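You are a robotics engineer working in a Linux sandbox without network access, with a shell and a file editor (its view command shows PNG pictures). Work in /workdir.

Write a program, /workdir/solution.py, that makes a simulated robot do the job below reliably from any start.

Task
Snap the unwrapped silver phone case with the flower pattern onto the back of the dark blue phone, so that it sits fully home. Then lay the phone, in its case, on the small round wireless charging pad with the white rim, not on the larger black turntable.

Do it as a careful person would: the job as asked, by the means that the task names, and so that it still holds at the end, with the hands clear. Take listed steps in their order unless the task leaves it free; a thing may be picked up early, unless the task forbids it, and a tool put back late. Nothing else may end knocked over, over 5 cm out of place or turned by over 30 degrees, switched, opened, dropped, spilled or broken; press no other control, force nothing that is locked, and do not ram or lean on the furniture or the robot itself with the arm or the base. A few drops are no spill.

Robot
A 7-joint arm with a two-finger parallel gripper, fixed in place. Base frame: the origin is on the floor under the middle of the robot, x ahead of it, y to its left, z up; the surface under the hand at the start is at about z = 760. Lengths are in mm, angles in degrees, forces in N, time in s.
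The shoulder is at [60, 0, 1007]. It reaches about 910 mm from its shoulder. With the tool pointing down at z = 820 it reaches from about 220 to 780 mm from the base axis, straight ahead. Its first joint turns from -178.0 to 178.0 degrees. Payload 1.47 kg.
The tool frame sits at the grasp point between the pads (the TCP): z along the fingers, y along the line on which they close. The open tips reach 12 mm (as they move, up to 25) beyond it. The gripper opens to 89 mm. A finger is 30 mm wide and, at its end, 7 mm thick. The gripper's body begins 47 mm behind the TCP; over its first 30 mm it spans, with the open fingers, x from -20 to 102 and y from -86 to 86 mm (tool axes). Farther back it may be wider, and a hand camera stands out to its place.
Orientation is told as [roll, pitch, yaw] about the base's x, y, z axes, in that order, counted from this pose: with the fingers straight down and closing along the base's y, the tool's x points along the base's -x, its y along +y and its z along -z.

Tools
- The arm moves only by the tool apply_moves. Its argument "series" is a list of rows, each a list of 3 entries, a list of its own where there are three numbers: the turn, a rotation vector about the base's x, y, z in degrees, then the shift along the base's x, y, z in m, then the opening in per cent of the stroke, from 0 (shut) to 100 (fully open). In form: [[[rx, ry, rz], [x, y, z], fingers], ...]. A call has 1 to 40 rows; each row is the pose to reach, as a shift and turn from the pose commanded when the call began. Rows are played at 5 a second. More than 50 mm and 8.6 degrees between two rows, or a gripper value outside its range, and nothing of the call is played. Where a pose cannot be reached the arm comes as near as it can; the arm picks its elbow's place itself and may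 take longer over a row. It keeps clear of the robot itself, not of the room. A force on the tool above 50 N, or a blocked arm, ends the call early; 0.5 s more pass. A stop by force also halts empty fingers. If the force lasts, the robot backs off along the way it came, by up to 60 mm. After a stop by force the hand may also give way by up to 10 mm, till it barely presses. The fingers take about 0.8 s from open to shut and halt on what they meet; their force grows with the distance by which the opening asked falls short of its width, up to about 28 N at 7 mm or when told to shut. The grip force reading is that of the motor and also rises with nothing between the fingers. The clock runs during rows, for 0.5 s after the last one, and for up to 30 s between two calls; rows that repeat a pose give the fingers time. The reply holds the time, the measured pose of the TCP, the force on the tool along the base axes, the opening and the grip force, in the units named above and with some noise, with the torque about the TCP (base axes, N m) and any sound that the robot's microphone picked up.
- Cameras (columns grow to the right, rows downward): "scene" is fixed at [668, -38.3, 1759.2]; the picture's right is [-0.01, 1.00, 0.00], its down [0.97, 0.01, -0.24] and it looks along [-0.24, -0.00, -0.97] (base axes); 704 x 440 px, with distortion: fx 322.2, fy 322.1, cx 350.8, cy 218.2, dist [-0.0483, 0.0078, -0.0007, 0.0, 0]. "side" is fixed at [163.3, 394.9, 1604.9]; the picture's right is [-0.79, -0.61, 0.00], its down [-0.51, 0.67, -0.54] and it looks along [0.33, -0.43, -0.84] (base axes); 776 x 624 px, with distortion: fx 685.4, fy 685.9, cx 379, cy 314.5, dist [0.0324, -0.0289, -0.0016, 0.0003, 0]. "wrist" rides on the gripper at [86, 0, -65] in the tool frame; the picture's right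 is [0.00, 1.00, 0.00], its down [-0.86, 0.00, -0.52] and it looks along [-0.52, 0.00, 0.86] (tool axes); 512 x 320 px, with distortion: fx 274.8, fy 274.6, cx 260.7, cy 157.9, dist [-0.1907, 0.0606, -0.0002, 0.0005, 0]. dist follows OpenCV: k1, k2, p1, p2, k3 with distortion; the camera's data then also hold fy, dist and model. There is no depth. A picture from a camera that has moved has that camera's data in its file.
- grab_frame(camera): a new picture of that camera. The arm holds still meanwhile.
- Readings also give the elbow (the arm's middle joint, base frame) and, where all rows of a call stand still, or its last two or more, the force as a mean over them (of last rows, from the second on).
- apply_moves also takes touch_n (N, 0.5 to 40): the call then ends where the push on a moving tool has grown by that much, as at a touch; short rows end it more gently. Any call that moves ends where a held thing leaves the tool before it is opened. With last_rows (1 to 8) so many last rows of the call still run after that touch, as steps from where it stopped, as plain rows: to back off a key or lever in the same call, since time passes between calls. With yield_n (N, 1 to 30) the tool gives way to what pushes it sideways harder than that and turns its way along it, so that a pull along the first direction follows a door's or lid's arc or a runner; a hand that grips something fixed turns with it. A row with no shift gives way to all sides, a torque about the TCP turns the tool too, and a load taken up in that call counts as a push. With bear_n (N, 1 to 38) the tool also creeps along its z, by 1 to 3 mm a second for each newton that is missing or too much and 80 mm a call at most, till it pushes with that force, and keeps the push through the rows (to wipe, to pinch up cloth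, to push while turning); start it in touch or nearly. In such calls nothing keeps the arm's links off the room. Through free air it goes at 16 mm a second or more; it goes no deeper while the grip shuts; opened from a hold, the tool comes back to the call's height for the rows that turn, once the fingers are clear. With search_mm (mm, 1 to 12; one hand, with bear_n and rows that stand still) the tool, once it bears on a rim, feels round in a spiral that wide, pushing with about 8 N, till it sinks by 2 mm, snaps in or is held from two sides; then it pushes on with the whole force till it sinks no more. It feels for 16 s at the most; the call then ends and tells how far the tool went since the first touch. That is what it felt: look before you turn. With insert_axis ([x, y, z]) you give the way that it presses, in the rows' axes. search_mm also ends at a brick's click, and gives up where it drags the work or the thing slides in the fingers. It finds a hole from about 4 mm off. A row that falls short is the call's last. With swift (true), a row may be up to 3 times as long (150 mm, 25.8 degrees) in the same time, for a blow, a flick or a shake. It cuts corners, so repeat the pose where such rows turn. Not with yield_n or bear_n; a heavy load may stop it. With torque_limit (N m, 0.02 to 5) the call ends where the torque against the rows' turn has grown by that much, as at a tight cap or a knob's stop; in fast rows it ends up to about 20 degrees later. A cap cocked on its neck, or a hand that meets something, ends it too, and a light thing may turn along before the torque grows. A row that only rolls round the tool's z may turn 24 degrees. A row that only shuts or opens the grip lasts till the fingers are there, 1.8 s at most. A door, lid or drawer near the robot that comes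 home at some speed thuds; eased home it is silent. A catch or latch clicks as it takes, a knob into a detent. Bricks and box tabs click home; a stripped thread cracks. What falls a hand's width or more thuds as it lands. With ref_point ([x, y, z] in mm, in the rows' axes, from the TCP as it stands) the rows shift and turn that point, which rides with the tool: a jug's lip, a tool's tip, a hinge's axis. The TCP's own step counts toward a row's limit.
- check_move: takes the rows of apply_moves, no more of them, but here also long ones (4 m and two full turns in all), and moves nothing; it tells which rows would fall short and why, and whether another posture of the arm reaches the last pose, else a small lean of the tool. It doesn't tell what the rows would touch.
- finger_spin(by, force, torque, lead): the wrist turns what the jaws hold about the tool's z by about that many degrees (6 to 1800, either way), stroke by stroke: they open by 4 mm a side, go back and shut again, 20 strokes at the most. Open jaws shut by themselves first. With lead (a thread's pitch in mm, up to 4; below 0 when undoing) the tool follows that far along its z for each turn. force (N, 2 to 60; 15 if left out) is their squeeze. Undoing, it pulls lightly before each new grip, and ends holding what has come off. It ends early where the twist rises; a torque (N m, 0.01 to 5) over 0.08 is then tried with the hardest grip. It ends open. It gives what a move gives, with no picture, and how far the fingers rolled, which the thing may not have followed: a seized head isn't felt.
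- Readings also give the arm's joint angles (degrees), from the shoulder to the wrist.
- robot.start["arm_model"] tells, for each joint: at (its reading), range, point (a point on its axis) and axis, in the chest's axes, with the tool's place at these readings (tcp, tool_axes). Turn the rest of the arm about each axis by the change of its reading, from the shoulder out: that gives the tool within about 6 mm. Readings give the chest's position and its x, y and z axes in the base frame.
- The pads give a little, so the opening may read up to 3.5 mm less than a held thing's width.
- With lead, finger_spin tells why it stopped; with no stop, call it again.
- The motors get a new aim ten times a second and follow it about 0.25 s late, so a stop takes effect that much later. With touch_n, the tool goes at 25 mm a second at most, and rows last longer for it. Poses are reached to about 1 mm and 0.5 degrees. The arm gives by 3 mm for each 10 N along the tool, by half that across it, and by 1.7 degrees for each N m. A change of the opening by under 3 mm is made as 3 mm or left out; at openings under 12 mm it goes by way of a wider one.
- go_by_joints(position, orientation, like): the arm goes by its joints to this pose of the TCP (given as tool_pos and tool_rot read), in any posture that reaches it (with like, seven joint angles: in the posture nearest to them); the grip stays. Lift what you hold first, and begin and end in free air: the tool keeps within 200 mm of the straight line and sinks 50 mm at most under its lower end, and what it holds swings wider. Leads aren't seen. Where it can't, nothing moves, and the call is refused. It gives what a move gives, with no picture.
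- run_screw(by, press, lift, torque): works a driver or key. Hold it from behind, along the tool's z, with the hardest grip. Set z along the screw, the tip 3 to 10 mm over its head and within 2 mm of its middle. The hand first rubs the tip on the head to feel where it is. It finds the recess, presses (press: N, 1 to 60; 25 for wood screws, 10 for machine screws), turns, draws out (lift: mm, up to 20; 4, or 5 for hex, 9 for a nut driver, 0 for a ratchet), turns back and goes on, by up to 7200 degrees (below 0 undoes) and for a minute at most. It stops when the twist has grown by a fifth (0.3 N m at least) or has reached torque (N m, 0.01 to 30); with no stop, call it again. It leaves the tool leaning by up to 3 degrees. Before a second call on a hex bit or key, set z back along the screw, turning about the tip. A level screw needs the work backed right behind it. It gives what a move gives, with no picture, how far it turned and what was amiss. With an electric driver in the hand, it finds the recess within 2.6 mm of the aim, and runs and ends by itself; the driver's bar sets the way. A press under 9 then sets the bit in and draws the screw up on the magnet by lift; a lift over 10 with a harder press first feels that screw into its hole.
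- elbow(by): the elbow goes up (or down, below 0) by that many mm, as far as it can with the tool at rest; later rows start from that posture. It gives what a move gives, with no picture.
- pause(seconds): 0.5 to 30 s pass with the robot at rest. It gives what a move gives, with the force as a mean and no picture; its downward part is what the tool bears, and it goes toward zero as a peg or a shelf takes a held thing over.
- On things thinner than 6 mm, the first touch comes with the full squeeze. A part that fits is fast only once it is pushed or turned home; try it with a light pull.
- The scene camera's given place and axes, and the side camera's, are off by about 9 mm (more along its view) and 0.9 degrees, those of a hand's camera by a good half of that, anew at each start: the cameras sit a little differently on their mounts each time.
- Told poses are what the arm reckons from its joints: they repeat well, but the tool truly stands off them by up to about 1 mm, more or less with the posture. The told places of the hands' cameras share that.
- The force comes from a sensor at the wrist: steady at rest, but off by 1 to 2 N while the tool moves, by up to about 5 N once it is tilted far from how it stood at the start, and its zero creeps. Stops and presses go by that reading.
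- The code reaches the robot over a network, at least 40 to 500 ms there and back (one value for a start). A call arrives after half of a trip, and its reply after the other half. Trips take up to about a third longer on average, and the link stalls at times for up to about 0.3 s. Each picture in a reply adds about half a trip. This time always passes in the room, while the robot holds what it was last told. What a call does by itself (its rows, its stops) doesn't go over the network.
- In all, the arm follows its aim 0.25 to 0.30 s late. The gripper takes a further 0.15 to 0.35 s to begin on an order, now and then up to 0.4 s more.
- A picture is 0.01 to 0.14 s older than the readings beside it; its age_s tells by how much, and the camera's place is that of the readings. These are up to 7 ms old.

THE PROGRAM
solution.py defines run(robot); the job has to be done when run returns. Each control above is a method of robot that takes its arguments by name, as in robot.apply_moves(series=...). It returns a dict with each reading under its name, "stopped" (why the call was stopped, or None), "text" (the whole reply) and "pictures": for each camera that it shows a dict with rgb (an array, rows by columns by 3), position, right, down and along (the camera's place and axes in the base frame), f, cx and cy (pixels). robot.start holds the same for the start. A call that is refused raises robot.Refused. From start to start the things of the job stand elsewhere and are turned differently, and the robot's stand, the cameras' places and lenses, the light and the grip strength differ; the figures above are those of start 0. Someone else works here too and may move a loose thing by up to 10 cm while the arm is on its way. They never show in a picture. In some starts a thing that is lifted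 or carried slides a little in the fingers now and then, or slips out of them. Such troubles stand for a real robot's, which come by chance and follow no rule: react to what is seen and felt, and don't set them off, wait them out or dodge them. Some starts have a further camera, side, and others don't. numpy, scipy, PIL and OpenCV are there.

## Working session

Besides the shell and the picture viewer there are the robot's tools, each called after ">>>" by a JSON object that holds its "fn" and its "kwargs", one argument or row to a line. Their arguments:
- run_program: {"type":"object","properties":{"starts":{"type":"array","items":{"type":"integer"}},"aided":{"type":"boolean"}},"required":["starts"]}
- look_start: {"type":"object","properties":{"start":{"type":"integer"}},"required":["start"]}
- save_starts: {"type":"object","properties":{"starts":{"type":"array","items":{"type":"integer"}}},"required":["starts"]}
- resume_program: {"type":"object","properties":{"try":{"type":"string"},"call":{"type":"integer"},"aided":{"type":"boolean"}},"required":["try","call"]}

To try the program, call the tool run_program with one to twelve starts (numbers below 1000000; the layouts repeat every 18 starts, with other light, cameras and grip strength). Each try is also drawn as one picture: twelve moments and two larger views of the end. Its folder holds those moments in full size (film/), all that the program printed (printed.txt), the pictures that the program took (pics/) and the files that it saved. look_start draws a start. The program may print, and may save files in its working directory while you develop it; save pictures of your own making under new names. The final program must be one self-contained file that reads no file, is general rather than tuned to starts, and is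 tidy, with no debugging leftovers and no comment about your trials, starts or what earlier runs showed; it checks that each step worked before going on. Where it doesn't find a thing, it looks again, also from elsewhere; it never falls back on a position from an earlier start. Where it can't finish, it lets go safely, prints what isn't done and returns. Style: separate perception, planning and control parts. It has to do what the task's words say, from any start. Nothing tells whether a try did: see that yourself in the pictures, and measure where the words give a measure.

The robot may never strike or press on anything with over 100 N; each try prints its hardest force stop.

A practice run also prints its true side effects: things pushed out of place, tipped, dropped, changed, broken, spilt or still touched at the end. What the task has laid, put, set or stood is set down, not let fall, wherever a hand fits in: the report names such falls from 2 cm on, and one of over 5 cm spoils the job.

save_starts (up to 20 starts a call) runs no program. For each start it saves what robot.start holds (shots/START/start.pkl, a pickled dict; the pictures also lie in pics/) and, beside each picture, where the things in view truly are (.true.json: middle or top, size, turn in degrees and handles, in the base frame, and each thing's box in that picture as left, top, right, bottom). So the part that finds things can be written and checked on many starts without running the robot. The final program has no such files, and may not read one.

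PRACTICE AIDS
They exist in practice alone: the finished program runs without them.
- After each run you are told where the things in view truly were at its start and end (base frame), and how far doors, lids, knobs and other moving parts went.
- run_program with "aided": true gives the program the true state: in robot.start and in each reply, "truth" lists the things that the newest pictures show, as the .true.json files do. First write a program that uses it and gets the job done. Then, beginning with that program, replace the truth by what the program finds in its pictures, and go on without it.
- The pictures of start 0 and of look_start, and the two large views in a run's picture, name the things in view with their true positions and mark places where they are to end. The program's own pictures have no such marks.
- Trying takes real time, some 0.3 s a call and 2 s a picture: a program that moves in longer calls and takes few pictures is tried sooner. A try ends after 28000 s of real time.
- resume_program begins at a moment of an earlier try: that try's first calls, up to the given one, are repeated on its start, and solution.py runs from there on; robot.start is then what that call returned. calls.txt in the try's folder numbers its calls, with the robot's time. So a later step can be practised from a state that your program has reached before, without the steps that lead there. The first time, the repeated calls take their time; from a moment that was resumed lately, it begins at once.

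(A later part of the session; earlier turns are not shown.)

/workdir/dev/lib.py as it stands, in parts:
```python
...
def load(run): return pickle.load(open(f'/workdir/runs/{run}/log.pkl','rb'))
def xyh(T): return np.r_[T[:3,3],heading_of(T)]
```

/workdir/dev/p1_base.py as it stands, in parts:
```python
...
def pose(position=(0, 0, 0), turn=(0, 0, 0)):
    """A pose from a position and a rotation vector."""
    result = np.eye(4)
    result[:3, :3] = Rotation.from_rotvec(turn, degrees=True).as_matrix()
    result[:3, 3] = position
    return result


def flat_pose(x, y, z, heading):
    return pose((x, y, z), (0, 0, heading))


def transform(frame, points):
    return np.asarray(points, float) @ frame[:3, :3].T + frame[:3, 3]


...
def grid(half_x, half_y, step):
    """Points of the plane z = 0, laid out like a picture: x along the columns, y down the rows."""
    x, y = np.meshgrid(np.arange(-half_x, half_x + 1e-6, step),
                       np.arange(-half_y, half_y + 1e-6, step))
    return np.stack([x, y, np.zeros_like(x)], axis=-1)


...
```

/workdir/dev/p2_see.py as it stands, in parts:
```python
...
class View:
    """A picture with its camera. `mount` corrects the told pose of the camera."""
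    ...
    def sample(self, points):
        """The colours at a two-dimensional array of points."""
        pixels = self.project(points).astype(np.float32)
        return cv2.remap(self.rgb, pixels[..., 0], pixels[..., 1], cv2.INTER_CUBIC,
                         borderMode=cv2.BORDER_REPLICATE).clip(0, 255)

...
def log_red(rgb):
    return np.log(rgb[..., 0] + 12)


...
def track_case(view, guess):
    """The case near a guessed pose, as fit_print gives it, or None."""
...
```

```bash
cd /workdir; cat dev/p2_see.py
```

```text
# ======================================================================================
# Perception
# ======================================================================================

class View:
    """A picture with its camera. `mount` corrects the told pose of the camera."""

    def __init__(self, picture, mount=None):
        self.rgb = np.asarray(picture["rgb"], np.float32)[..., :3]
        self.focal = np.array([picture["f"], picture.get("fy", picture["f"])])
        self.centre = np.array([picture["cx"], picture["cy"]])
        self.dist = np.asarray(picture.get("dist", np.zeros(5)), float)
        axes = np.array([picture["right"], picture["down"], picture["along"]]).T
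        self.told = pose(picture["position"], Rotation.from_matrix(axes).as_rotvec(degrees=True))
        self.camera = self.told if mount is None else self.told @ mount
        self.eye = self.camera[:3, 3]

    def project(self, points, camera=None):
        camera = self.camera if camera is None else camera
        local = (points - camera[:3, 3]) @ camera[:3, :3]
        depth = np.maximum(local[..., 2], 1.0)
        x, y = np.clip(local[..., 0] / depth, -2, 2), np.clip(local[..., 1] / depth, -2, 2)
        k1, k2, p1, p2, k3 = self.dist
        r2 = x * x + y * y
        gain = np.maximum(1 + r2 * (k1 + r2 * (k2 + r2 * k3)), 0.6)
        bent = np.stack([x * gain + 2 * p1 * x * y + p2 * (r2 + 2 * x * x),
                         y * gain + p1 * (r2 + 2 * y * y) + 2 * p2 * x * y], axis=-1)
        return bent * self.focal + self.centre

    def shows(self, points, margin=2):
        pixels = self.project(points)
        size = np.array(self.rgb.shape[1::-1])
        return np.all((pixels >= margin) & (pixels <= size - 1 - margin), axis=-1)

    def sample(self, points):
        """The colours at a two-dimensional array of points."""
        pixels = self.project(points).astype(np.float32)
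        return cv2.remap(self.rgb, pixels[..., 0], pixels[..., 1], cv2.INTER_CUBIC,
                         borderMode=cv2.BORDER_REPLICATE).clip(0, 255)

    def pixel_size(self, point):
        return np.linalg.norm(np.asarray(point) - self.eye) / self.focal[0]

    def cast(self, points, z):
        """Where the rays through these points meet the height z."""
        rays = points - self.eye
        return self.eye + rays * ((z - self.eye[2]) / rays[..., 2])[..., None]


def blur(image, sigma):
    return cv2.GaussianBlur(image.astype(np.float32), (0, 0), max(sigma, 0.3))


def best_matches(score_at, headings, points, count, spacing=40):
    """The best separate peaks (score, pose) of score maps over the given points and headings."""
    scores = np.array([score_at(heading) for heading in headings])
    best, which = scores.max(axis=0), scores.argmax(axis=0)
    peaks = []
    for _ in range(count):
        at = np.unravel_index(best.argmax(), best.shape)
        peaks.append((float(best[at]), flat_pose(*points[at], headings[which[at]])))
        best[np.linalg.norm(points - points[at], axis=-1) < spacing] = -1
    return peaks


def correlate(image, kernel):
    return cv2.filter2D(image, -1, kernel.astype(np.float32), borderType=cv2.BORDER_REPLICATE)


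def masked_match(image, pattern, mask, floor):
    """Normalised correlation with a pattern inside a mask. `floor` mutes blank parts."""
    weight = mask / mask.sum()
    pattern = pattern - (pattern * weight).sum()
    pattern = pattern / np.sqrt((pattern ** 2 * weight).sum())
    variance = correlate(image ** 2, weight) - correlate(image, weight) ** 2
    return correlate(image, pattern * weight) / np.sqrt(np.maximum(variance, 0) + floor ** 2)


def edges_along(view, points, normals, reach, signal):
    """The innermost clear rise of signal(rgb) along each normal: its point, and whether found."""
    step = min(reach / 25, 0.4)
    offsets = np.arange(-reach, reach + 1e-6, step)
    lines = points[:, None] + normals[:, None] * offsets[:, None]
    along = np.cross((0, 0, 1), normals)[:, None]
    profile = np.mean([signal(view.sample(lines + along * s)) for s in (-0.6, 0, 0.6)], axis=0)
    width = max(0.5 * view.pixel_size(points.mean(axis=0)), 0.3) / step
    smooth = cv2.GaussianBlur(profile, (int(6 * width) | 1, 1), width)
    slope = np.gradient(smooth, axis=1)
    inner = slope[:, 1:-1]
    peaks = ((inner >= slope[:, :-2]) & (inner > slope[:, 2:])
             & (inner > 0.5 * slope.max(axis=1, keepdims=True)))
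    index = peaks.argmax(axis=1) + 1
    rows = np.arange(len(points))
    rise = smooth[rows, np.minimum(index + int(2 * width), len(offsets) - 1)] \
        - smooth[rows, np.maximum(index - int(2 * width), 0)]
    found = peaks.any(axis=1) & (rise > 0.08)
    found &= view.shows(lines[:, 0]) & view.shows(lines[:, -1])
    return lines[rows, index], found


def log_red(rgb):
    return np.log(rgb[..., 0] + 12)


# ---- the case, known by its print ----------------------------------------------------

PRINT_STEP = 0.4
PRINT_GRID = grid(72, 40, PRINT_STEP)


def petal_distances(points):
    """Rough signed distance of points from each petal."""
    result = []
    for x, y, a, b, direction in PETALS:
        local = transform(inverse(flat_pose(x, y, 0, direction)), points)
        scaled = np.hypot(local[..., 0] / a, local[..., 1] / b)
        result.append(np.where(scaled < 0.5, -b / 2, np.hypot(local[..., 0], local[..., 1])
                               * (1 - 1 / np.maximum(scaled, 0.5))))
    return np.array(result)


@lru_cache(maxsize=None)
def petal_windows(margin):
    """For each petal, the cells of PRINT_GRID within the margin that are nearest to it."""
    distances = petal_distances(PRINT_GRID)
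    owner = np.where(distances.min(axis=0) < margin, distances.argmin(axis=0), -1)
    return [np.nonzero(owner == i) for i in range(len(PETALS))]


@lru_cache(maxsize=None)
def print_pattern(heading, step):
    """The print seen from above at a heading, and the part of the back to compare."""
    points = transform(flat_pose(0, 0, 0, -heading), grid(78, 78, step))
    ink = np.clip(0.5 - petal_distances(points).min(axis=0) / step, 0, 1)
    mask = box_distance(points, (66, 36), 8) < 0
    return ink, mask & (box_distance(points - (*CASE_WINDOW, 0), (10, 17)) > 0)


def ink_and_ground(view, points, step):
    """Brightness at the points, and the brightness that the silver would have without print."""
    shade = blur(view.sample(points)[..., 1:].mean(axis=-1), 0.3 / step)
    size = int(14 / step) | 1
    disc = cv2.getStructuringElement(cv2.MORPH_ELLIPSE, (size, size))
    return shade, cv2.morphologyEx(shade, cv2.MORPH_CLOSE, disc)


def match_print(view, frame, half, headings, count=1, step=2):
    """The best matches (score, pose) of the print in the plane of a frame, near its origin."""
    local = grid(*half, step)
    points = transform(frame, local)
    shade, ground = ink_and_ground(view, points, step)
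    dark = blur(np.clip(1 - shade / (ground + 4), 0, 0.5) * view.shows(points), 1.2 / step)
    softness = np.hypot(1.2, 0.5 * view.pixel_size(frame[:3, 3])) / step

    def score_at(heading):
        ink, mask = print_pattern(heading, step)
        return masked_match(dark, blur(ink, softness), mask, 0.025)

    return [(score, frame @ at) for score, at in best_matches(score_at, headings, local, count)]


def petal_pixels(view, case, margin):
    """Where the petals' middles are in the picture, near to where this pose has them."""
    shade, ground = ink_and_ground(view, transform(case, PRINT_GRID), PRINT_STEP)
    middles, seen = PETAL_POINTS.copy(), np.zeros(len(PETALS), bool)
    for i, window in enumerate(petal_windows(margin)):
        silver, ink = ground[window], np.percentile(shade[window], 10)
        darkness = (silver - shade[window]) / np.maximum(silver - ink, 1)
        weight = np.clip((darkness - 0.35) / 0.3, 0, 1)
        area = weight.sum() * PRINT_STEP ** 2 / (np.pi * PETALS[i, 2] * PETALS[i, 3])
        if 0.55 < area < 1.6 and ink < 0.87 * np.median(silver):
            middles[i], seen[i] = weight @ PRINT_GRID[window] / weight.sum(), True
    points = transform(case, middles)
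    return view.project(points), seen & view.shows(points, margin=10)


def fit_print(view, case):
    """Refine a near pose of the case in all six freedoms: (pose, pixels, seen), or None."""
    for margin in (3.0, 3.0, 2.0, 1.3, 1.3):
        pixels, seen = petal_pixels(view, case, margin)
        if seen.sum() < 10:
            return None

        def misfit(x):
            moved = case @ pose(x[:3], x[3:])
            return (view.project(transform(moved, PETAL_POINTS[seen])) - pixels[seen]).ravel()

        fit = least_squares(misfit, np.zeros(6), loss="soft_l1", f_scale=0.3)
        case = case @ pose(fit.x[:3], fit.x[3:])
    seen[seen] = np.linalg.norm(fit.fun.reshape(-1, 2), axis=1) < 0.7
    return (case, pixels, seen) if seen.sum() >= 12 else None


def track_case(view, guess):
    """The case near a guessed pose, as fit_print gives it, or None."""
    found = fit_print(view, guess)
    if found:
        return found
    matches = [match for dz in (0, 8, -8, 16) for match in
               match_print(view, guess @ pose((0, 0, dz)), (130, 130), range(0, 360, 4))]
    for score, case in sorted(matches, key=lambda match: -match[0])[:2]:
        found = fit_print(view, case) if score > 0.3 else None
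        if found:
            return found
    return None


def fit_mount(sightings, case):
    """The hand camera's mount error from sightings (view, pixels, seen) of the lying case.

    Gives the correction, the pose of the case and the remaining misfit in pixels.
    """
    def misfit(x):
        mount, points = pose(x[:3], x[3:6]), transform(flat_pose(*x[6:]), PETAL_POINTS)
        errors = [(view.project(points[seen], view.told @ mount) - pixels[seen]).ravel()
                  for view, pixels, seen in sightings]
        return np.concatenate(errors + [x[:3] / 50, x[3:6] / 5])

    start = np.r_[np.zeros(6), case[:3, 3], heading_of(case)]
    fit = least_squares(misfit, start, loss="soft_l1", f_scale=0.3)
    return pose(fit.x[:3], fit.x[3:6]), flat_pose(*fit.x[6:]), np.sqrt(np.mean(fit.fun ** 2))


# ---- the bare phone, known by its colour, outline and camera window --------------------

def match_phone(view, frame, half, count=1, step=2):
    """The best matches (score, pose) of a phone-sized, steel blue patch; head or tail is open."""
    local = grid(*half, step)
    points = transform(frame, local)
    visible = view.shows(points)
    colour = np.log(blur(view.sample(points), 0.7) + 8)
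    colour -= np.median(np.log(view.rgb[::4, ::4].reshape(-1, 3) + 8), axis=0)
    blue, green = colour[..., 2] - colour[..., 0], colour[..., 1] - colour[..., 0]
    contrast = np.clip(blue - 0.5 * colour[..., 0], -0.5, 1.2) * visible

    def score_at(heading):
        near = transform(flat_pose(0, 0, 0, -heading), grid(96, 96, step))
        distance = box_distance(near, PHONE_HALF, PHONE_CORNER)
        body = (distance < -3) / (distance < -3).sum()
        sides = []
        for axis, sign in ((0, 1), (0, -1), (1, 1), (1, -1)):
            side = (sign * near[..., axis] > PHONE_HALF[axis] - 12) \
                & (np.abs(near[..., 1 - axis]) < PHONE_HALF[1 - axis] - 12)
            inside, outside = side & (distance < 0), side & (distance > 0) & (distance < 10)
            sides.append(correlate(contrast, inside / inside.sum() - outside / outside.sum()))
        blueness = correlate(blue, body)
        hue = correlate(green, body) / np.maximum(blueness, 0.05)
        return ((np.min(sides, axis=0) + np.mean(sides, axis=0)) / 2 * visible
                * np.clip(blueness / 0.35, 0, 1) * np.exp(-((hue - 0.48) / 0.3) ** 2))

    peaks = best_matches(score_at, range(0, 180, 4), local, count)
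    return [(score, frame @ at) for score, at in peaks]


def outline_shift(view, points, normals):
    """How far out the rounded edge appears in the plane of the back, and how surely it does."""
    rays = points - view.eye
    slope = (rays * normals).sum(axis=-1) / -rays[:, 2]
    return -0.5 - slope * np.where(slope > 0, 2.5, 6.0), 1 / (1 + 2 * slope ** 2)


def fit_phone(view, phone, reaches=(7.0, 3.0, 2.5), cover=None):
    """Refine a near pose of the lying phone on its outline: (pose, share that agrees).

    `cover` is the pose of a case that hides most of it; the heading is then hardly changed.
    """
    points, normals = box_outline(PHONE_HALF, PHONE_CORNER, 1.0)
    z, x = phone[2, 3], np.r_[phone[:2, 3], heading_of(phone)]
    for reach in reaches:
        frame = flat_pose(*x[:2], z, x[2])
        at, out = transform(frame, points), normals @ frame[:3, :3].T
        shift, weight = outline_shift(view, at, out)
        at = at + shift[:, None] * out
        edges, found = edges_along(view, at, out, reach, log_red)
        clear = np.ones(len(at), bool)
        for end in (at - reach * out, at + reach * out):
            clear &= view.shows(end) & (True if cover is None else ~covered(view, cover, end))
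        found &= clear
        if found.sum() < 40:
            return phone, 0.0

        def gaps(v):
            local = transform(inverse(flat_pose(*v[:2], z, v[2])), edges[found])
            return box_distance(local, PHONE_HALF, PHONE_CORNER) - shift[found]

        def misfit(v):
            turned = wrap(v[2] - heading_of(phone)) * (0 if cover is None else 0.5)
            return np.r_[gaps(v) * weight[found], turned]

        x = least_squares(misfit, x, loss="cauchy", f_scale=reach / 6).x
    agreeing = np.abs(gaps(x) * weight[found]) < 0.8
    return flat_pose(*x[:2], z, x[2]), agreeing.sum() / clear.sum()


def covered(view, case, points):
    """Which points the case, or the fingers at its sides, hide from the camera."""
    hidden = np.zeros(len(points), bool)
    for depth in (3.0, CASE_HEIGHT):
        local = transform(inverse(case), view.cast(points, case[2, 3] - depth))
        hidden |= (box_distance(local, CASE_HALF, 10) < 0.7) | (local[:, 0] < 30)
    return hidden


def window_contrast(view, phone):
    """How much the place of the camera window differs in colour from the blue round it."""
    local = grid(10, 15, 0.5)
    points = transform(phone @ pose((*PHONE_WINDOW, 0)), local)
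    if not view.shows(points).all():
        return 0.0
    colour = np.log(view.sample(points) + 8)
    distance = box_distance(local, (4.8, 10.3), 4.8)
    change = np.linalg.norm(colour - np.median(colour[distance > 2], axis=0), axis=-1)
    return np.mean(change[distance < -0.5]) - np.mean(change[distance > 2])


def orient_phone(view, phone):
    """The pose with x towards the camera window, or None if neither end shows one."""
    ends = [phone, phone @ pose(turn=(0, 0, 180))]
    contrast = [window_contrast(view, end) for end in ends]
    head = int(np.argmax(contrast))
    return ends[head] if contrast[head] > max(contrast[1 - head], 0) + 0.15 else None


def phone_in_case(view, case):
    """Whether the phone's flash shows at its place in the case's cut-out."""
    local = grid(7, 7, 0.25)
    red = log_red(view.sample(transform(case @ pose((*PHONE_FLASH, -CASE_BACK)), local)))
    radius = np.hypot(local[..., 0], local[..., 1])
    spot, ring = radius < 1.5, (radius > 2.8) & (radius < 4.2)
    contrast = correlate(red, spot / spot.sum() - ring / ring.sum())
    best = np.unravel_index(np.where(radius < 3, contrast, -1).argmax(), radius.shape)
    TRACE("flash", local[best], contrast[best])
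    return contrast[best] > 0.3 and radius[best] < 2


# ---- the charging pad, known by its size, grey face and white rim ----------------------

def match_pad(view, frame, half, count=1, step=2):
    """The best matches (score, pose) of the pad in the plane of a frame."""
    local = grid(*half, step)
    points = transform(frame, local)
    red = blur(log_red(view.sample(points)), 0.5)
    near = grid(60, 60, step)
    radius, bearing = np.hypot(near[..., 0], near[..., 1]), np.arctan2(near[..., 1], near[..., 0])
    sectors = []
    for sector in range(8):
        part = ((bearing + np.pi) // (np.pi / 4)) % 8 == sector
        rim = part & (radius > PAD_FACE_RADIUS) & (radius < PAD_RADIUS)
        face = part & (radius > 26) & (radius < PAD_FACE_RADIUS - 2)
        around = part & (radius > PAD_RADIUS + 1) & (radius < PAD_RADIUS + 7)
        over_face = correlate(red, rim / rim.sum() - face / face.sum())
        over_table = correlate(red, rim / rim.sum() - around / around.sum())
        sectors.append(np.minimum(over_face, 0.3) + np.clip(over_table, -1, 0.1))
    score = np.sort(sectors, axis=0)[:4].mean(axis=0) * view.shows(points)
    return [(value, frame @ at) for value, at in best_matches(lambda _: score, [0], local, count)]


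def fit_pad(view, pad):
    """Refine a near pose of the pad on the inner edge of its rim, or None."""
    angles = np.radians(np.arange(0, 360, 4))
    normals = np.c_[np.cos(angles), np.sin(angles), np.zeros(len(angles))]
    x = np.r_[pad[:2, 3], PAD_FACE_RADIUS]
    for reach in (6.0, 3.0):
        points = np.r_[x[:2], pad[2, 3]] + x[2] * normals
        edges, found = edges_along(view, points, normals, reach, log_red)
        if found.sum() < 45:
            return None
        fit = least_squares(lambda v: np.linalg.norm(edges[found, :2] - v[:2], axis=1) - v[2],
                            x, loss="cauchy", f_scale=0.5)
        x = fit.x
    round_enough = (np.abs(fit.fun) < 1).sum() >= 45 and abs(x[2] - PAD_FACE_RADIUS) < 3
    return flat_pose(*x[:2], pad[2, 3], 0) if round_enough else None
```

```bash
cd /workdir; cat dev/p3_plan.py; cat dev/trace.py; cat dev/lib.py
```

```text
# ======================================================================================
# Planning
# ======================================================================================

SHOULDER = np.array([60.0, 0.0, 1007.0])
WRIST_REACH = 632.0              # shoulder to wrist, with the elbow still a little bent
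TOOL_TO_WRIST = (-76.0, 0.0, -247.0)
OPEN_TIPS, SHUT_TIPS = 12.5, 25.0    # how far the fingertips reach beyond the TCP
FINGER_HALF_WIDTH = 15.0
TIP_CLEARANCE = 2.0              # fingertips over the table in a grip
CARRY_HEIGHT = 17.0              # underside of a carried thing over the table
WORK_AREA = ((520.0, 150.0), (440, 560))     # middle and half size of where things are sought


def bearing_of(frame):
    """Direction from the shoulder to a pose."""
    return np.degrees(np.arctan2(frame[1, 3] - SHOULDER[1], frame[0, 3] - SHOULDER[0]))


def twist_of(frame):
    """Heading of a pose, counted from straight away from the shoulder."""
    return wrap(heading_of(frame) - bearing_of(frame))


def facing_out(frame, twist=0.0):
    """A level pose at the same place that heads away from the shoulder."""
    return flat_pose(*frame[:3, 3], bearing_of(frame) + twist)


def outer_end(frame):
    """The pose or its half turn, whichever heads more away from the shoulder."""
    return frame if abs(twist_of(frame)) <= 90 else frame @ pose(turn=(0, 0, 180))


def tool_over(frame, height, lean=0.0, ahead=0.0):
    """The tool pointing down on a frame, its camera on the +x side, the fingers leaning to +x."""
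    return frame @ pose((ahead, 0, height), (0, -lean, 0)) @ pose(turn=(180, 0, 0))


def grip_pose(frame, lean=0.0):
    """The tool with its open fingers down along the sides of the case, about its middle."""
    sin, cos = np.sin(np.radians(lean)), np.cos(np.radians(lean))
    lowest = OPEN_TIPS * cos + FINGER_HALF_WIDTH * sin
    return tool_over(frame, lowest + TIP_CLEARANCE - CASE_HEIGHT, lean, ahead=lean / 5)


def calibration_poses(case):
    """Views of the case that differ in distance, heading and lean, as the mount fit needs."""
    return [tool_over(facing_out(case, twist), height, lean, ahead)
            for twist, height, lean, ahead in ((0, 120, 0, 20), (-80, 70, 0, 0), (-60, 60, 30, -10),
                                               (0, 55, 0, 0), (60, 60, 30, -10), (80, 70, 0, 0))]


def survey_poses():
    """Poses from which the hand camera looks straight down on the parts of the work area."""
    return [tool_over(flat_pose(*SHOULDER[:2], TABLE_Z, bearing), 260, 30, distance)
            for bearing, distance in ((-20, 420), (25, 420), (60, 450), (30, 660), (-5, 660))]


def peeking_pose(phone, case_in_hand, camera_in_hand):
    """The tool pose at which the camera sees the phone's head end past the held case."""
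    tool = raised(phone, CASE_HEIGHT + 30) @ inverse(case_in_hand)
    eye = transform(inverse(phone), (tool @ camera_in_hand)[:3, 3])
    past_case = eye[0] + (CASE_HALF[0] - eye[0]) * eye[2] / (eye[2] - 35)
    return phone @ pose((PHONE_HALF[0] - 13 - past_case, 0, 0)) @ inverse(phone) @ tool


def lean_to_reach(goal):
    """The least lean of the tool with which it can lay the case at a goal that faces out."""
    for lean in range(0, 40, 2):
        wrist = transform(grip_pose(goal, lean), TOOL_TO_WRIST)
        if np.linalg.norm(wrist - SHOULDER) < WRIST_REACH:
            return lean
    return 40


def gap_between(case, phone):
    """The distance between the outlines of the case and the phone, seen from above."""
    rim = transform(levelled(case), box_outline(CASE_HALF, 10, 4)[0])
    return box_distance(transform(inverse(phone), rim), PHONE_HALF, PHONE_CORNER).min()


def clear_of(place, phone, gap=35):
    """The place, shifted away from the phone until the fingers have room between the two."""
    away = np.r_[place[:2, 3] - phone[:2, 3], 0]
    while gap_between(place, phone) < gap:
        place = pose(5 * away / np.linalg.norm(away)) @ place
    return place


def path_rows(start, goal, wrist_angle, step):
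    """Turns and shifts from start to goal, going round the way that the wrist joint allows."""
    swing = wrap(heading_of(goal) - heading_of(start))
    if abs(swing) > 20:
        twist = wrap(twist_of(start) + wrist_angle) - wrist_angle
        swing = twist_of(goal) - twist + wrap(bearing_of(goal) - bearing_of(start))
    rest = turn_of(pose(turn=(0, 0, -swing)) @ goal @ inverse(start))
    shift = goal[:3, 3] - start[:3, 3]
    count = int(np.ceil(max(1, np.linalg.norm(shift) / step,
                            (abs(swing) + np.linalg.norm(rest)) / 8)))
    return [(turn_of(pose(turn=(0, 0, swing * part)) @ pose(turn=rest * part)), shift * part)
            for part in np.arange(1, count + 1) / count]




import pickle
np.set_printoptions(suppress=True,linewidth=200,precision=2)
def xyh(T): return np.r_[T[:3,3],heading_of(T)]
def full(T): return np.r_[T[:3,3],turn_of(T)]
_LOG=[]
def TRACE(*a):
    with open('trace.txt','a') as f: print(*[round(float(x),2) if isinstance(x,(float,np.floating)) else x for x in a],file=f)
def TRACE_MOVE(arm,opt):
    l=arm.reading
    extra=[x[:110] for x in l['text'].split('\n') if not x.startswith(('clock','tool_','ft_','grip_','joint','elbow','chest','mean f'))]
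    TRACE('  mv',l['clock'],l['tool_pos'],l['tool_rot'],'F',l['ft_force'],'g',l['grip_width'],opt or '',extra or '','J',[round(j) for j in l['joint angles']])
def TRACE_VIEW(eyes,camera,picture):
    _LOG.append(dict(camera=camera,picture=picture,mount=eyes.mount,tool=eyes.arm.tool,table=eyes.table))
    TRACE('  pic',len(_LOG)-1,camera); pickle.dump(_LOG,open('log.pkl','wb'))
import pickle,json,time,glob,os
exec(open('/workdir/dev/p1_base.py').read()+open('/workdir/dev/p2_see.py').read())
np.set_printoptions(suppress=True,linewidth=170,precision=2)
def load(run): return pickle.load(open(f'/workdir/runs/{run}/log.pkl','rb'))
def xyh(T): return np.r_[T[:3,3],heading_of(T)]
```

```bash
cd /workdir; cat dev/p4_act.py
```

```text
# ======================================================================================
# Control
# ======================================================================================

OPEN, SHUT = 100.0, 0.0
TOOL_AT_ZERO = np.diag([-1.0, 1.0, -1.0])
MOST_ROWS = 22


class Setback(Exception):
    """A step did not work out. The job goes on from a fresh look."""


class Arm:
    """Moves the tool to poses and keeps the newest readings."""

    def __init__(self, robot):
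        self.robot = robot
        self.reading = robot.start
        self.fingers = OPEN
        self.snaps = 0

    @property
    def tool(self):
        turn = Rotation.from_euler("xyz", self.reading["tool_rot"], degrees=True)
        result = pose(self.reading["tool_pos"])
        result[:3, :3] = turn.as_matrix() @ TOOL_AT_ZERO
        return result

    @property
    def opening(self):
        return self.reading["grip_width"]

    def _series(self, rows):
        return [[turn.tolist(), (shift / 1000).tolist(), self.fingers] for turn, shift in rows]

    def _rows_to(self, goal, step):
        return path_rows(self.tool, goal, self.reading["joint angles"][6], step)

    def _play(self, rows, **options):
        self.reading = self.robot.apply_moves(series=self._series(rows), **options)
        self.snaps += sum("snap" in line for line in self.reading["text"].splitlines()
                          if line.startswith("heard"))
        TRACE_MOVE(self, options)
        return self.reading["stopped"]

    def stay(self, seconds, **options):
        return self._play([(np.zeros(3), np.zeros(3))] * round(5 * seconds), **options)

    def reaches(self, goal):
        verdict = self.robot.check_move(series=self._series(self._rows_to(goal, 45)[-40:]))
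        TRACE("check", verdict["text"])
        return "fall short" not in verdict["text"]

    def go(self, goal, step=40):
        """Move through free air, as near to the goal as the arm gets."""
        for _ in range(4):
            rows = self._rows_to(goal, step)
            stopped = self._play(rows[:MOST_ROWS])
            if stopped and "short" not in stopped:
                raise Setback(f"the move was stopped: {stopped}")
            if len(rows) <= MOST_ROWS:
                return

    def settle(self, goal, step=40):
        """Move to a pose that has to be met closely."""
        self.go(goal, step)
        for _ in range(3):
            miss = (goal[:3, 3] - self.tool[:3, 3]) * (1, 1, 0.3)
            if np.linalg.norm(miss) < 0.5 and difference(goal, self.tool)[1] < 0.35:
                return
            self.go(pose(0.75 * miss) @ self.tool
                    @ pose(turn=0.75 * turn_of(inverse(self.tool) @ goal)))
        distance, angle = difference(goal, self.tool)
        if distance > 3 or angle > 2:
            raise Setback("the arm cannot reach the pose")

    def feel(self, goal, force, step=3):
        """Move slowly until the tool meets something. Tells whether it did."""
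        return bool(self._play(self._rows_to(goal, step)[:40], touch_n=force))

    def rise_to(self, z, step=15):
        if self.tool[2, 3] < z - 2:
            self.go(raised(self.tool, z - self.tool[2, 3]), step)

    def set_fingers(self, fingers):
        if fingers != self.fingers:
            self.fingers = fingers
            self.stay(1.2 if self.opening < 80 else 0.6)

    def unfold_to(self, goal):
        """Go to a pose by the joints, ending with the elbow up and the wrist in mid range."""
        self.rise_to(TABLE_Z + 250, step=40)
        turn = Rotation.from_matrix(goal[:3, :3] @ TOOL_AT_ZERO).as_euler("xyz", degrees=True)
        try:
            self.reading = self.robot.go_by_joints(
                position=goal[:3, 3].tolist(), orientation=turn.tolist(),
                like=[float(bearing_of(goal)), -15, 0, 130, 0, 65, 0])
        except self.robot.Refused:
            self.go(goal)


class Eyes:
    """Takes pictures, and moves the arm to where it sees the things well."""

    def __init__(self, robot, arm):
        self.robot, self.arm = robot, arm
        self.fixed = [name for name in ("scene", "side") if name in robot.start["pictures"]]
        self.mount = None
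        self.table = TABLE_Z

    def view(self, camera="wrist"):
        picture = self.robot.grab_frame(camera=camera)["pictures"][camera]
        TRACE_VIEW(self, camera, picture)
        return View(picture, self.mount if camera == "wrist" else None)

    def spot(self, thing, view):
        """Rough poses of a thing in one picture, the likeliest first."""
        middle, half = WORK_AREA
        plane = pose((*middle, self.table + 10))
        if thing == "case":
            matches, least = match_print(view, plane, half, range(0, 360, 6), 2), 0.52
        elif thing == "phone":
            matches, least = match_phone(view, plane, half, 2), 0.3
        else:
            matches, least = match_pad(view, plane, half, 2), 0.28
        TRACE("spot", thing, [(round(s, 2), xyh(f)) for s, f in matches])
        return [frame for score, frame in matches if score > least]

    def search(self, thing, last=None):
        """Rough poses of a thing: where it last was, then what each camera shows from each side."""
        if last is not None:
            yield last
        for camera in self.fixed:
            yield from self.spot(thing, self.view(camera))
        for tool in survey_poses():
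            self.travel(tool)
            for camera in self.fixed + ["wrist"]:
                yield from self.spot(thing, self.view(camera))
        raise Setback(f"the {thing} is not to be seen")

    def travel(self, tool):
        """Take the empty, open hand to a pose, clear of the things on the table."""
        self.arm.rise_to(self.table + 65)
        self.arm.set_fingers(OPEN)
        self.arm.go(tool)

    def calibrate(self):
        """Find the hand camera's mount error from several views of the case. Gives the case."""
        for rough in self.search("case"):
            self.arm.unfold_to(tool_over(facing_out(rough), 240))
            found = track_case(self.view(), rough)
            if found:
                break
        case, sightings = levelled(found[0]), []
        for tool in calibration_poses(levelled(case, TABLE_Z + CASE_HEIGHT)):
            self.arm.go(tool)
            view = self.view()
            found = track_case(view, case)
            if not found:
                raise Setback("lost sight of the case while calibrating the hand camera")
            sightings.append((view, *found[1:]))
        mount, case, misfit = fit_mount(sightings, case)
        TRACE("mount", full(mount), xyh(case), misfit)
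        if misfit > 0.45 or abs(case[2, 3] - CASE_HEIGHT - TABLE_Z) > 10:
            raise Setback("the views of the case disagree")
        self.mount, self.table = mount, case[2, 3] - CASE_HEIGHT
        return case

    def find_case(self, last):
        """The case's pose from close by, and whether the phone shows in it."""
        for case in self.search("case", last):
            for _ in range(3):
                end = levelled(case) if abs(twist_of(case)) < 120 else outer_end(levelled(case))
                self.travel(tool_over(end, 60))
                view = self.view()
                found = track_case(view, case)
                if not found:
                    break
                moved, case = difference(found[0], case), found[0]
                if moved[0] < 15 and moved[1] < 15:
                    TRACE("case", full(case))
                    return case, phone_in_case(view, case)

    def find_phone(self, last):
        """The bare phone's pose from close by."""
        for phone in self.search("phone", last):
            phone = levelled(phone, self.table + PHONE_HEIGHT)
            for twist in (0, 50, -50):
                self.travel(tool_over(outer_end(phone @ pose(turn=(0, 0, twist))), 95))
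                view = self.view()
                score, phone = match_phone(view, phone, (150, 150))[0]
                if score < 0.15:
                    break
                phone, agreement = fit_phone(view, phone)
                oriented = orient_phone(view, phone)
                TRACE("phone", score, xyh(phone), agreement, oriented is not None)
                if agreement > 0.75 and oriented is not None:
                    return oriented

    def find_pad(self, last):
        """The pose of the pad's top from close by."""
        for pad in self.search("pad", last):
            pad = levelled(pad, self.table + PAD_HEIGHT)
            self.travel(tool_over(facing_out(pad), 130, 28, -70))
            view = self.view()
            score, pad = match_pad(view, pad, (150, 150))[0]
            pad = fit_pad(view, pad) if score > 0.25 else None
            TRACE("pad", score, None if pad is None else xyh(pad))
            if pad is not None:
                return facing_out(pad)


class Hand:
    """Grips, carries and lays down the case, with or without the phone in it."""

    def __init__(self, arm, eyes):
        self.arm, self.eyes = arm, eyes
        self.held = None             # pose of the held case in the tool frame

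    @property
    def case(self):
        return self.arm.tool @ self.held

    def tool_for(self, case):
        return case @ inverse(self.held)

    def check_hold(self):
        """See how the case sits in the fingers now. Gives the picture."""
        view = self.eyes.view()
        found = track_case(view, self.case) if self.arm.opening > 80 else None
        if found:
            held = inverse(self.arm.tool) @ found[0]
            TRACE("held", full(held @ pose(turn=(180, 0, 0))), self.arm.opening, self.arm.reading["ft_force"])
            if difference(held, self.held)[0] < 12 and difference(held, self.held)[1] < 15:
                self.held = held
                return view
        raise Setback("the case has slipped out of the fingers")

    def pick(self, case, lean=0.0, reverse=False):
        """Grip the case by its long sides. With `reverse`, the camera is at its tail end."""
        end = pose(turn=(0, 0, 180 * reverse))
        self.eyes.travel(raised(grip_pose(case @ end, lean), 55))
        for _ in range(4):
            self.arm.settle(pose(case[:3, 2] * 20) @ grip_pose(case @ end, lean), step=20)
            found = track_case(self.eyes.view(), case)
            if not found or difference(found[0], case)[0] > 25:
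                raise Setback("the case is no longer under the hand")
            seen = found[0] if tilt_of(found[0]) > 2 else levelled(found[0])
            moved, case = difference(seen, case), seen
            TRACE("hover", full(found[0]), moved)
            if moved[0] < 0.7 and moved[1] < 1:
                break
        grip = grip_pose(case @ end, lean)
        self.arm.feel(grip, 5)
        TRACE("down", full(inverse(grip) @ self.arm.tool))
        if difference(self.arm.tool, grip)[0] > 3:
            raise Setback("the fingers do not get down beside the case")
        self.held = inverse(self.arm.tool) @ case
        self.arm.set_fingers(SHUT)

    def lift(self, height):
        """Raise the held case, level, until its underside is so high over the table."""
        z = self.eyes.table + CASE_HEIGHT + height
        self.arm.go(raised(self.arm.tool, max(z - self.case[2, 3], 5)), step=8)
        return self.check_hold()

    def carry(self, goal):
        """Take the held case to a pose, low over the table."""
        self.arm.go(self.tool_for(goal), step=25)
        return self.check_hold()

    def lower(self, goal, force=4):
        """Lower the held case onto what is under the goal. Gives how far above it it stopped."""
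        self.arm.feel(self.tool_for(raised(goal, -4)), force)
        return self.case[2, 3] - goal[2, 3]

    def release(self):
        """Open and draw the fingers up. Gives where the case was left."""
        case, self.held = self.case, None
        self.arm.set_fingers(OPEN)
        self.arm.go(raised(self.arm.tool, 20), step=7)
        return case

    def set_down(self):
        """Lower the held case onto whatever is under it and let go."""
        self.lower(levelled(self.case, self.eyes.table + CASE_HEIGHT))
        return self.release()

    def press(self, case, ahead, force):
        """Push on the case's back with the shut fingertips."""
        above = tool_over(case, SHUT_TIPS + 10, ahead=ahead)
        self.arm.go(above)
        self.arm.set_fingers(SHUT)
        if not self.arm.feel(raised(above, -15), 3):
            raise Setback("the case is not under the fingertips")
        self.arm.stay(2.4, bear_n=force)
        self.arm.stay(1.2, bear_n=2)
        self.arm.go(above, step=8)


class Job:
    """Looks at the case, does the step that is due, and so on until nothing is left."""

    def __init__(self, robot):
        self.robot = robot
        self.arm = Arm(robot)
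        self.eyes = Eyes(robot, self.arm)
        self.hand = Hand(self.arm, self.eyes)
        self.case = self.phone = self.pad = None     # where each was last seen or left
        self.free_place = None                       # where the case has lain on the bare table
        self.snapped = False

    def step(self):
        """Do the next step. Tells whether the job is done."""
        if self.eyes.mount is None:
            self.case = self.free_place = self.eyes.calibrate()
        self.case, phone_inside = self.eyes.find_case(self.case)
        height = self.case[2, 3] - CASE_HEIGHT - self.eyes.table
        lies_flat = tilt_of(self.case) < 2 and height < 2.8
        self.snapped &= phone_inside
        if self.snapped and self.lies_on_pad(height):
            return True
        if self.snapped:
            self.lay_on_pad()
        elif phone_inside and lies_flat:
            self.press_home()
        elif lies_flat:
            self.put_case_on_phone()
        else:
            self.hand.pick(self.case, reverse=abs(twist_of(self.case)) > 120)
            self.hand.lift(CARRY_HEIGHT + 5)
            self.put_case_aside()
        return False

    def lies_on_pad(self, height):
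        return (self.pad is not None and tilt_of(self.case) < 2 and abs(height - PAD_HEIGHT) < 3
                and np.linalg.norm(self.case[:2, 3] - self.pad[:2, 3]) < 8)

    def put_case_aside(self):
        place = self.free_place if self.phone is None else clear_of(self.free_place, self.phone)
        self.hand.carry(raised(place, CARRY_HEIGHT + 5))
        self.case = self.hand.set_down()

    def put_case_on_phone(self):
        hand, arm = self.hand, self.arm
        self.phone = self.eyes.find_phone(self.phone)
        hand.pick(self.case)
        self.free_place = levelled(hand.case)
        view = hand.lift(CARRY_HEIGHT)
        camera_in_hand = inverse(arm.tool) @ view.camera
        arm.go(hand.tool_for(raised(self.phone, CASE_HEIGHT + CARRY_HEIGHT - PHONE_HEIGHT)), step=25)
        for _ in range(3):
            arm.go(peeking_pose(self.phone, hand.held, camera_in_hand), step=15)
            view = hand.check_hold()
            phone, agreement = fit_phone(view, self.phone, (4.0, 2.5, 2.0), cover=hand.case)
            TRACE("peek", full(inverse(self.phone) @ phone), agreement)
            if agreement < 0.7:
                break
            self.phone = phone
            seat = raised(phone, CASE_BACK + 1.2)
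            arm.settle(hand.tool_for(raised(seat, 13)), step=15)
            hand.check_hold()
            arm.settle(hand.tool_for(raised(seat, 12)))
            short = hand.lower(seat, force=6)
            TRACE("lowered", short)
            if short < 2:
                self.case = hand.release()
                return
            hand.lift(CARRY_HEIGHT)
        print("The case does not meet the phone where it was; laying it aside to look again.")
        self.put_case_aside()

    def press_home(self):
        snaps, before = self.arm.snaps, self.case[2, 3]
        for ahead, force in ((0, 33), (-45, 33), (32, 33)):
            end = outer_end(levelled(self.case))
            self.hand.press(end, ahead, force)
            self.case, _ = self.eyes.find_case(self.case)
            TRACE("pressed", self.arm.snaps - snaps, before - self.case[2, 3])
        self.snapped = self.arm.snaps > snaps or before - self.case[2, 3] > 0.6

    def lay_on_pad(self):
        hand = self.hand
        self.pad = self.eyes.find_pad(self.pad)
        goal = raised(self.pad, CASE_HEIGHT)
        lean = lean_to_reach(goal)
        reverse = abs(twist_of(self.case)) > 90
        end = pose(turn=(0, 0, 180 * reverse))
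        before_pad = raised(goal, CARRY_HEIGHT - PAD_HEIGHT) @ pose((-230, 0, 0))
        self.eyes.travel(raised(tool_over(before_pad, 0), 70))
        upright = not self.arm.reaches(grip_pose(self.case @ end, lean))
        TRACE("lean", lean, upright)
        hand.pick(self.case, 0 if upright else lean, reverse)
        if not phone_in_case(hand.lift(CARRY_HEIGHT), hand.case):
            self.snapped = False
            raise Setback("the phone does not come up with the case")
        hand.carry(flat_pose(*before_pad[:3, 3], heading_of(hand.case)))
        hand.carry(before_pad @ end)
        if upright:
            self.case = hand.set_down()
            return
        hand.carry(raised(goal, CARRY_HEIGHT - PAD_HEIGHT) @ end)
        self.arm.settle(hand.tool_for(raised(goal, 7) @ end))
        short = hand.lower(goal @ end)
        TRACE("laid", short)
        self.case = hand.release()

    def let_go(self):
        """Leave whatever is held lying, and take the open hand up."""
        if self.hand.held is not None:
            if self.arm.opening > 80:
                self.case = self.hand.set_down()
            else:
                self.case, self.hand.held = self.hand.case, None
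        self.arm.rise_to(self.eyes.table + 65)
        self.arm.set_fingers(OPEN)


def run(robot):
    job = Job(robot)
    done = False
    for _ in range(24):
        try:
            job.let_go()
            done = job.step()
        except (Setback, robot.Refused) as trouble:
            print(f"Setback: {trouble}.")
        if done:
            break
    job.let_go()
    job.arm.go(raised(job.arm.tool, 60) @ pose((-60, 0, 0)))
    if done:
        print("Done: the case is snapped on and the phone lies on the charging pad.")
    elif job.snapped:
        print("Not done: the case is snapped on, but the phone is not on the charging pad.")
    else:
        print("Not done: the case is not snapped on, and the phone is not on the charging pad.")
```

```bash
cd /workdir; for r in 008_start0 008_start2; do echo == $r; grep -v '^  mv\|^spot' runs/$r/trace.txt | head -50 | cut -c1-160; done; ls runs/008_start0 runs/008_start0/pics | head -30
```

```text
== 008_start0
  pic 0 scene
  pic 1 wrist
  pic 2 wrist
  pic 3 wrist
  pic 4 wrist
  pic 5 wrist
  pic 6 wrist
  pic 7 wrist
mount [ 5.46 -2.87  9.42  0.3   0.48 -0.36] [420.58  -0.19 771.77   0.17] 0.17
  pic 8 wrist
case [420.7   -0.1  771.77  -0.03   0.07   0.23]
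flash [ 1.  -2.5  0. ] 0.14
  pic 9 scene
  pic 10 wrist
phone 0.59 [374.37 201.91 769.27 168.53] 1.0 True
  pic 11 wrist
hover [420.76  -0.37 771.93   0.07   0.07   0.21] (np.float64(0.31971792162478313), np.float64(0.07872918774157812))
down [ 0.74  1.13 -0.07 -0.1   0.   -0.09]
  pic 12 wrist
held [-0.24  0.03  3.19  0.19 -0.02 -0.27] 85.7 [-0.2, -0.6, -0.4]
  pic 13 wrist
held [-0.96  0.02  3.3  -0.11 -0.21 -0.29] 85.7 [-0.1, -0.2, 0.0]
peek [0. 0. 0. 0. 0. 0.] 0.0
  pic 14 wrist
held [-1.09  0.27  3.66  0.04  0.01 -0.41] 85.7 [-0.1, -0.2, -0.1]
  pic 15 wrist
case [420.73   0.01 771.81  -0.01   0.05   0.28]
flash [-2.25 -1.75  0.  ] 0.12
  pic 16 wrist
phone 0.58 [374.59 202.03 769.27 168.58] 1.0 True
  pic 17 wrist
hover [420.63  -0.09 771.83   0.07   0.06   0.25] (np.float64(0.14641504372040348), np.float64(0.05626449369287596))
down [ 0.07  0.11 -0.47  0.1  -0.1  -0.25]
  pic 18 wrist
held [ 0.06 -0.09  4.09 -0.02  0.08  0.05] 85.7 [0.2, -0.5, -0.1]
  pic 19 wrist
held [-0.48  0.04  3.74 -0.34 -0.09  0.02] 85.7 [-0.3, 0.0, 0.1]
peek [ 0.  0.  0.  0.  0. -0.] 0.0
  pic 20 wrist
held [-0.01 -0.43  4.06  0.06  0.    0.2 ] 85.7 [0.1, -0.2, -0.1]
  pic 21 wrist
case [421.2    0.34 771.77  -0.01   0.11   0.5 ]
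flash [ 1.25 -2.25  0.  ] 0.12
  pic 22 wrist
phone 0.58 [374.7  201.85 769.27 168.55] 1.0 True
  pic 23 wrist
hover [421.17   0.27 771.88   0.07   0.04   0.46] (np.float64(0.1296012985716548), np.float64(0.12049168577299274))
down [-0.47 -0.13 -0.22  0.    0.   -0.24]
  pic 24 wrist
held [ 0.5   0.1   3.64 -0.04 -0.15  0.12] 85.7 [-0.4, -0.8, -0.1]
== 008_start2
  pic 0 scene
  pic 1 wrist
  pic 2 wrist
  pic 3 wrist
  pic 4 wrist
  pic 5 wrist
  pic 6 wrist
  pic 7 wrist
mount [-2.81 -0.49 -5.91 -0.62 -0.59 -0.21] [420.54  50.01 770.96   0.14] 0.18
  pic 8 wrist
case [420.5   49.98 770.93  -0.04   0.17   0.13]
flash [-2.5 -1.5  0. ] 0.16
  pic 9 scene
  pic 10 wrist
phone 0.76 [620.04  64.52 768.46 118.82] 1.0 True
  pic 11 wrist
hover [420.6   49.9  770.73   0.07   0.24   0.08] (np.float64(0.2376775344290304), np.float64(0.1857088645779528))
down [ 0.5  -0.6   0.03 -0.   -0.2  -0.12]
  pic 12 wrist
held [-0.27  0.04  3.2  -0.09 -0.03 -0.  ] 85.6 [0.0, 0.2, -0.2]
  pic 13 wrist
  pic 14 wrist
case [598.36  52.04 776.12  -4.53  -6.6  119.14]
flash [ 0.25 -1.    0.  ] 0.19
  pic 15 wrist
hover [598.54  52.37 775.97  -4.46  -6.8  119.11] (np.float64(0.4054126732023249), np.float64(0.18354905332819457))
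down [ 0.34 -0.45  0.29  0.13  0.05 -0.14]
  pic 16 wrist
held [ 0.1   0.16  3.81 -0.08  0.06  0.16] 85.6 [0.0, 0.1, 0.2]
  pic 17 wrist
held [0.15 0.13 4.38 0.05 0.23 0.04] 85.6 [0.1, 0.5, -0.1]
  pic 18 wrist
case [420.3   49.33 770.68  -0.01   0.17   0.03]
flash [-2.5 -1.5  0. ] 0.16
  pic 19 wrist
phone 0.76 [619.43  64.24 768.46 118.89] 0.99 True
  pic 20 wrist
hover [420.31  49.38 771.05   0.07   0.2   -0.02] (np.float64(0.3758507841540843), np.float64(0.17222743339482322))
down [-0.21 -0.32 -0.25  0.1   0.2   0.18]
  pic 21 wrist
held [ 0.32  0.18  3.43 -0.15 -0.49 -0.19] 85.6 [-0.1, 0.1, -0.3]
  pic 22 wrist
held [ 0.76  0.21  3.56 -0.31 -0.72 -0.19] 85.6 [0.0, 0.4, -0.7]
peek [ 0.37  0.04  0.    0.    0.   -0.11] 1.0
  pic 23 wrist
held [ 0.37  0.23  3.59 -0.33 -0.65 -0.16] 85.6 [0.0, 0.2, -0.3]
lowered 0.45
  pic 24 wrist
case [619.78  64.38 771.98  -0.44   0.35 118.56]
flash [-2. -2.  0.] 2.03
runs/008_start0:
calls.txt
film
film.png
log.pkl
pics
printed.txt
solution.py
trace.txt

runs/008_start0/pics:
000_scene.json
000_scene.png
000_side.json
000_side.png
000_wrist.json
000_wrist.png
001_scene.json
001_scene.png
005_wrist.json
005_wrist.png
007_wrist.json
007_wrist.png
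010_wrist.json
010_wrist.png
012_wrist.json
012_wrist.png
015_wrist.json
015_wrist.png
017_wrist.json
```

```bash
cd /workdir; cat > dev/dump.py <<'E'
import sys,pickle,cv2,numpy as np
# python3 dev/dump.py out.png cols scale run:idx ...
out,cols,scale=sys.argv[1],int(sys.argv[2]),float(sys.argv[3])
ims=[];cache={}
for a in sys.argv[4:]:
    r,ii=a.split(':')
    if r not in cache: cache[r]=pickle.load(open(f'/workdir/runs/{r}/log.pkl','rb'))
    for i in ii.split(','):
        im=np.asarray(cache[r][int(i)]['picture']['rgb'])[...,:3].astype(np.uint8)[...,::-1]
        s=scale*512/im.shape[1]
        im=cv2.resize(im,None,fx=s,fy=s,interpolation=cv2.INTER_CUBIC)
        cv2.putText(im,f'{r}:{i}',(5,18),0,0.5,(0,0,255),1)
        ims.append(im)
H=max(i.shape[0] for i in ims);W=max(i.shape[1] for i in ims)
rows=(len(ims)+cols-1)//cols
M=np.zeros((rows*H,cols*W,3),np.uint8)
for k,im in enumerate(ims): M[k//cols*H:k//cols*H+im.shape[0],k%cols*W:k%cols*W+im.shape[1]]=im
cv2.imwrite(out,M)
E
python3 dev/dump.py /tmp/a.png 2 1.4 008_start0:13,19 008_start2:22,24
```

```text
(no output)
```

View /tmp/a.png

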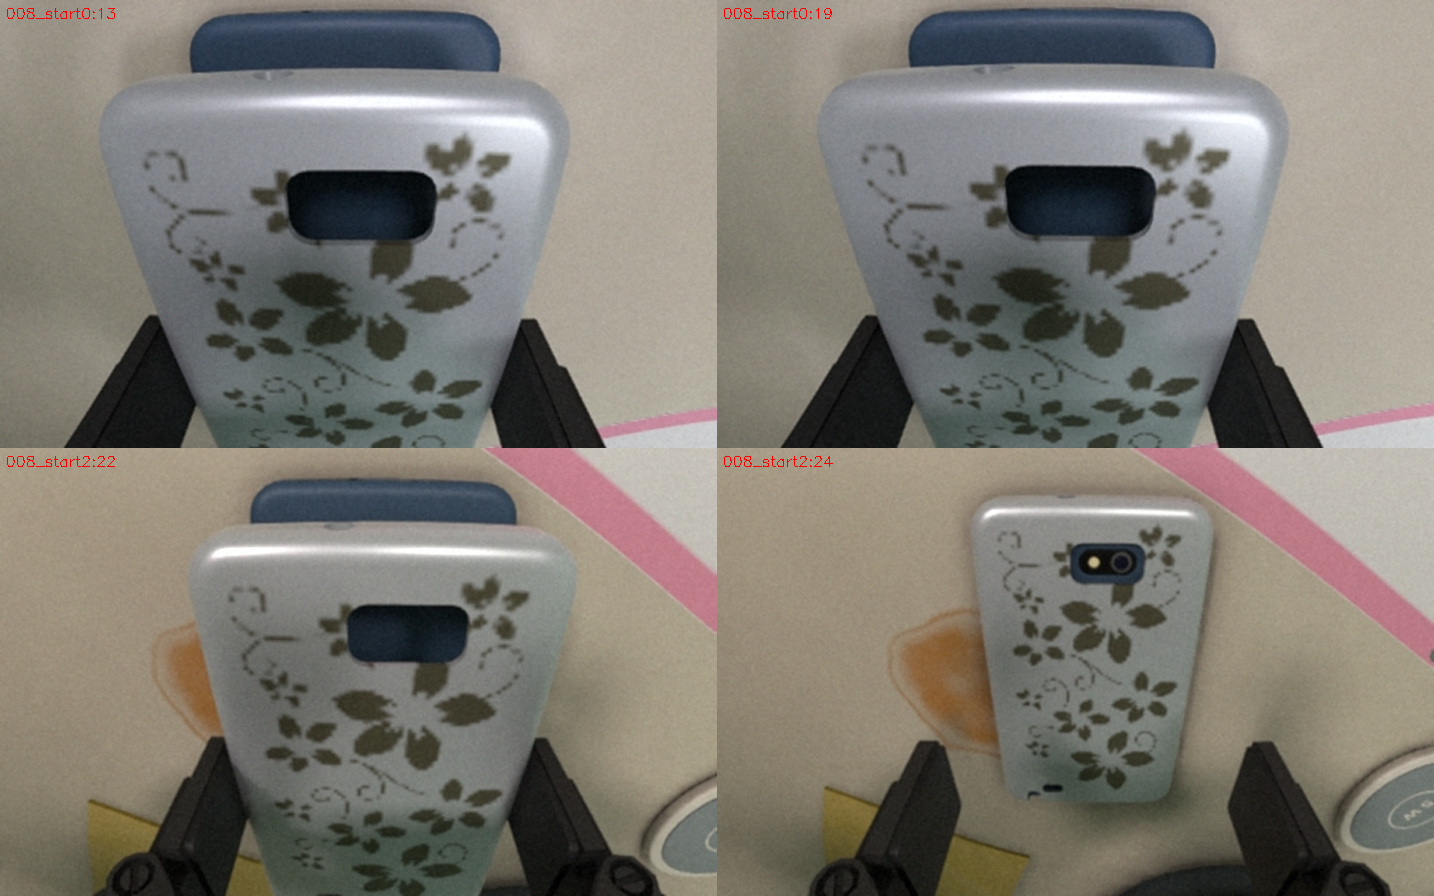

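```bash
cd /workdir; cat > /tmp/t.py <<'E'
exec(open('/workdir/dev/lib.py').read())
def TRACE(*a): pass
L=load('008_start2')
ims=[]
for i in (24,25,26,27):
    e=L[i]
    if e['camera']!='wrist': continue
    v=View(e['picture'],e['mount'])
    f=track_case(v,flat_pose(619.8,64.4,772,118.6))
    if not f: print(i,None); continue
    case=f[0]
    local=grid(20,20,0.1)
    im=v.sample(transform(case@pose((53,-3,-2.5)),local))
    ims.append(im)
    red=log_red(im); r=cv2.GaussianBlur(red,(0,0),10)-cv2.GaussianBlur(red,(0,0),30)
    m=np.hypot(local[...,0],local[...,1])<9
    b=np.unravel_index(np.where(m,r,-9).argmax(),r.shape); print(i,xyh(case),local[b]+(53,-3,0))
for i,ph in ((10,flat_pose(620.04,64.52,768.46,118.82)),(19,flat_pose(619.43,64.24,768.46,118.89))):
    e=L[i]; v=View(e['picture'],e['mount'])
    im=v.sample(transform(ph@pose((53,-3,0)),local)); ims.append(im)
    red=log_red(im); r=cv2.GaussianBlur(red,(0,0),10)-cv2.GaussianBlur(red,(0,0),30)
    b=np.unravel_index(np.where(m,r,-9).argmax(),r.shape); print(i,local[b]+(53,-3,0))
cv2.imwrite('/tmp/a.png',np.hstack(ims)[...,::-1].astype(np.uint8))
E
python3 /tmp/t.py
```

```text
24 [619.78  64.38 771.97 118.56] [52.3 -0.8  0. ]
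25 [619.94  64.35 772.31 118.6 ] [52.1 -0.8  0. ]
10 [52.9 -0.6  0. ]
19 [53.1 -0.6  0. ]
```

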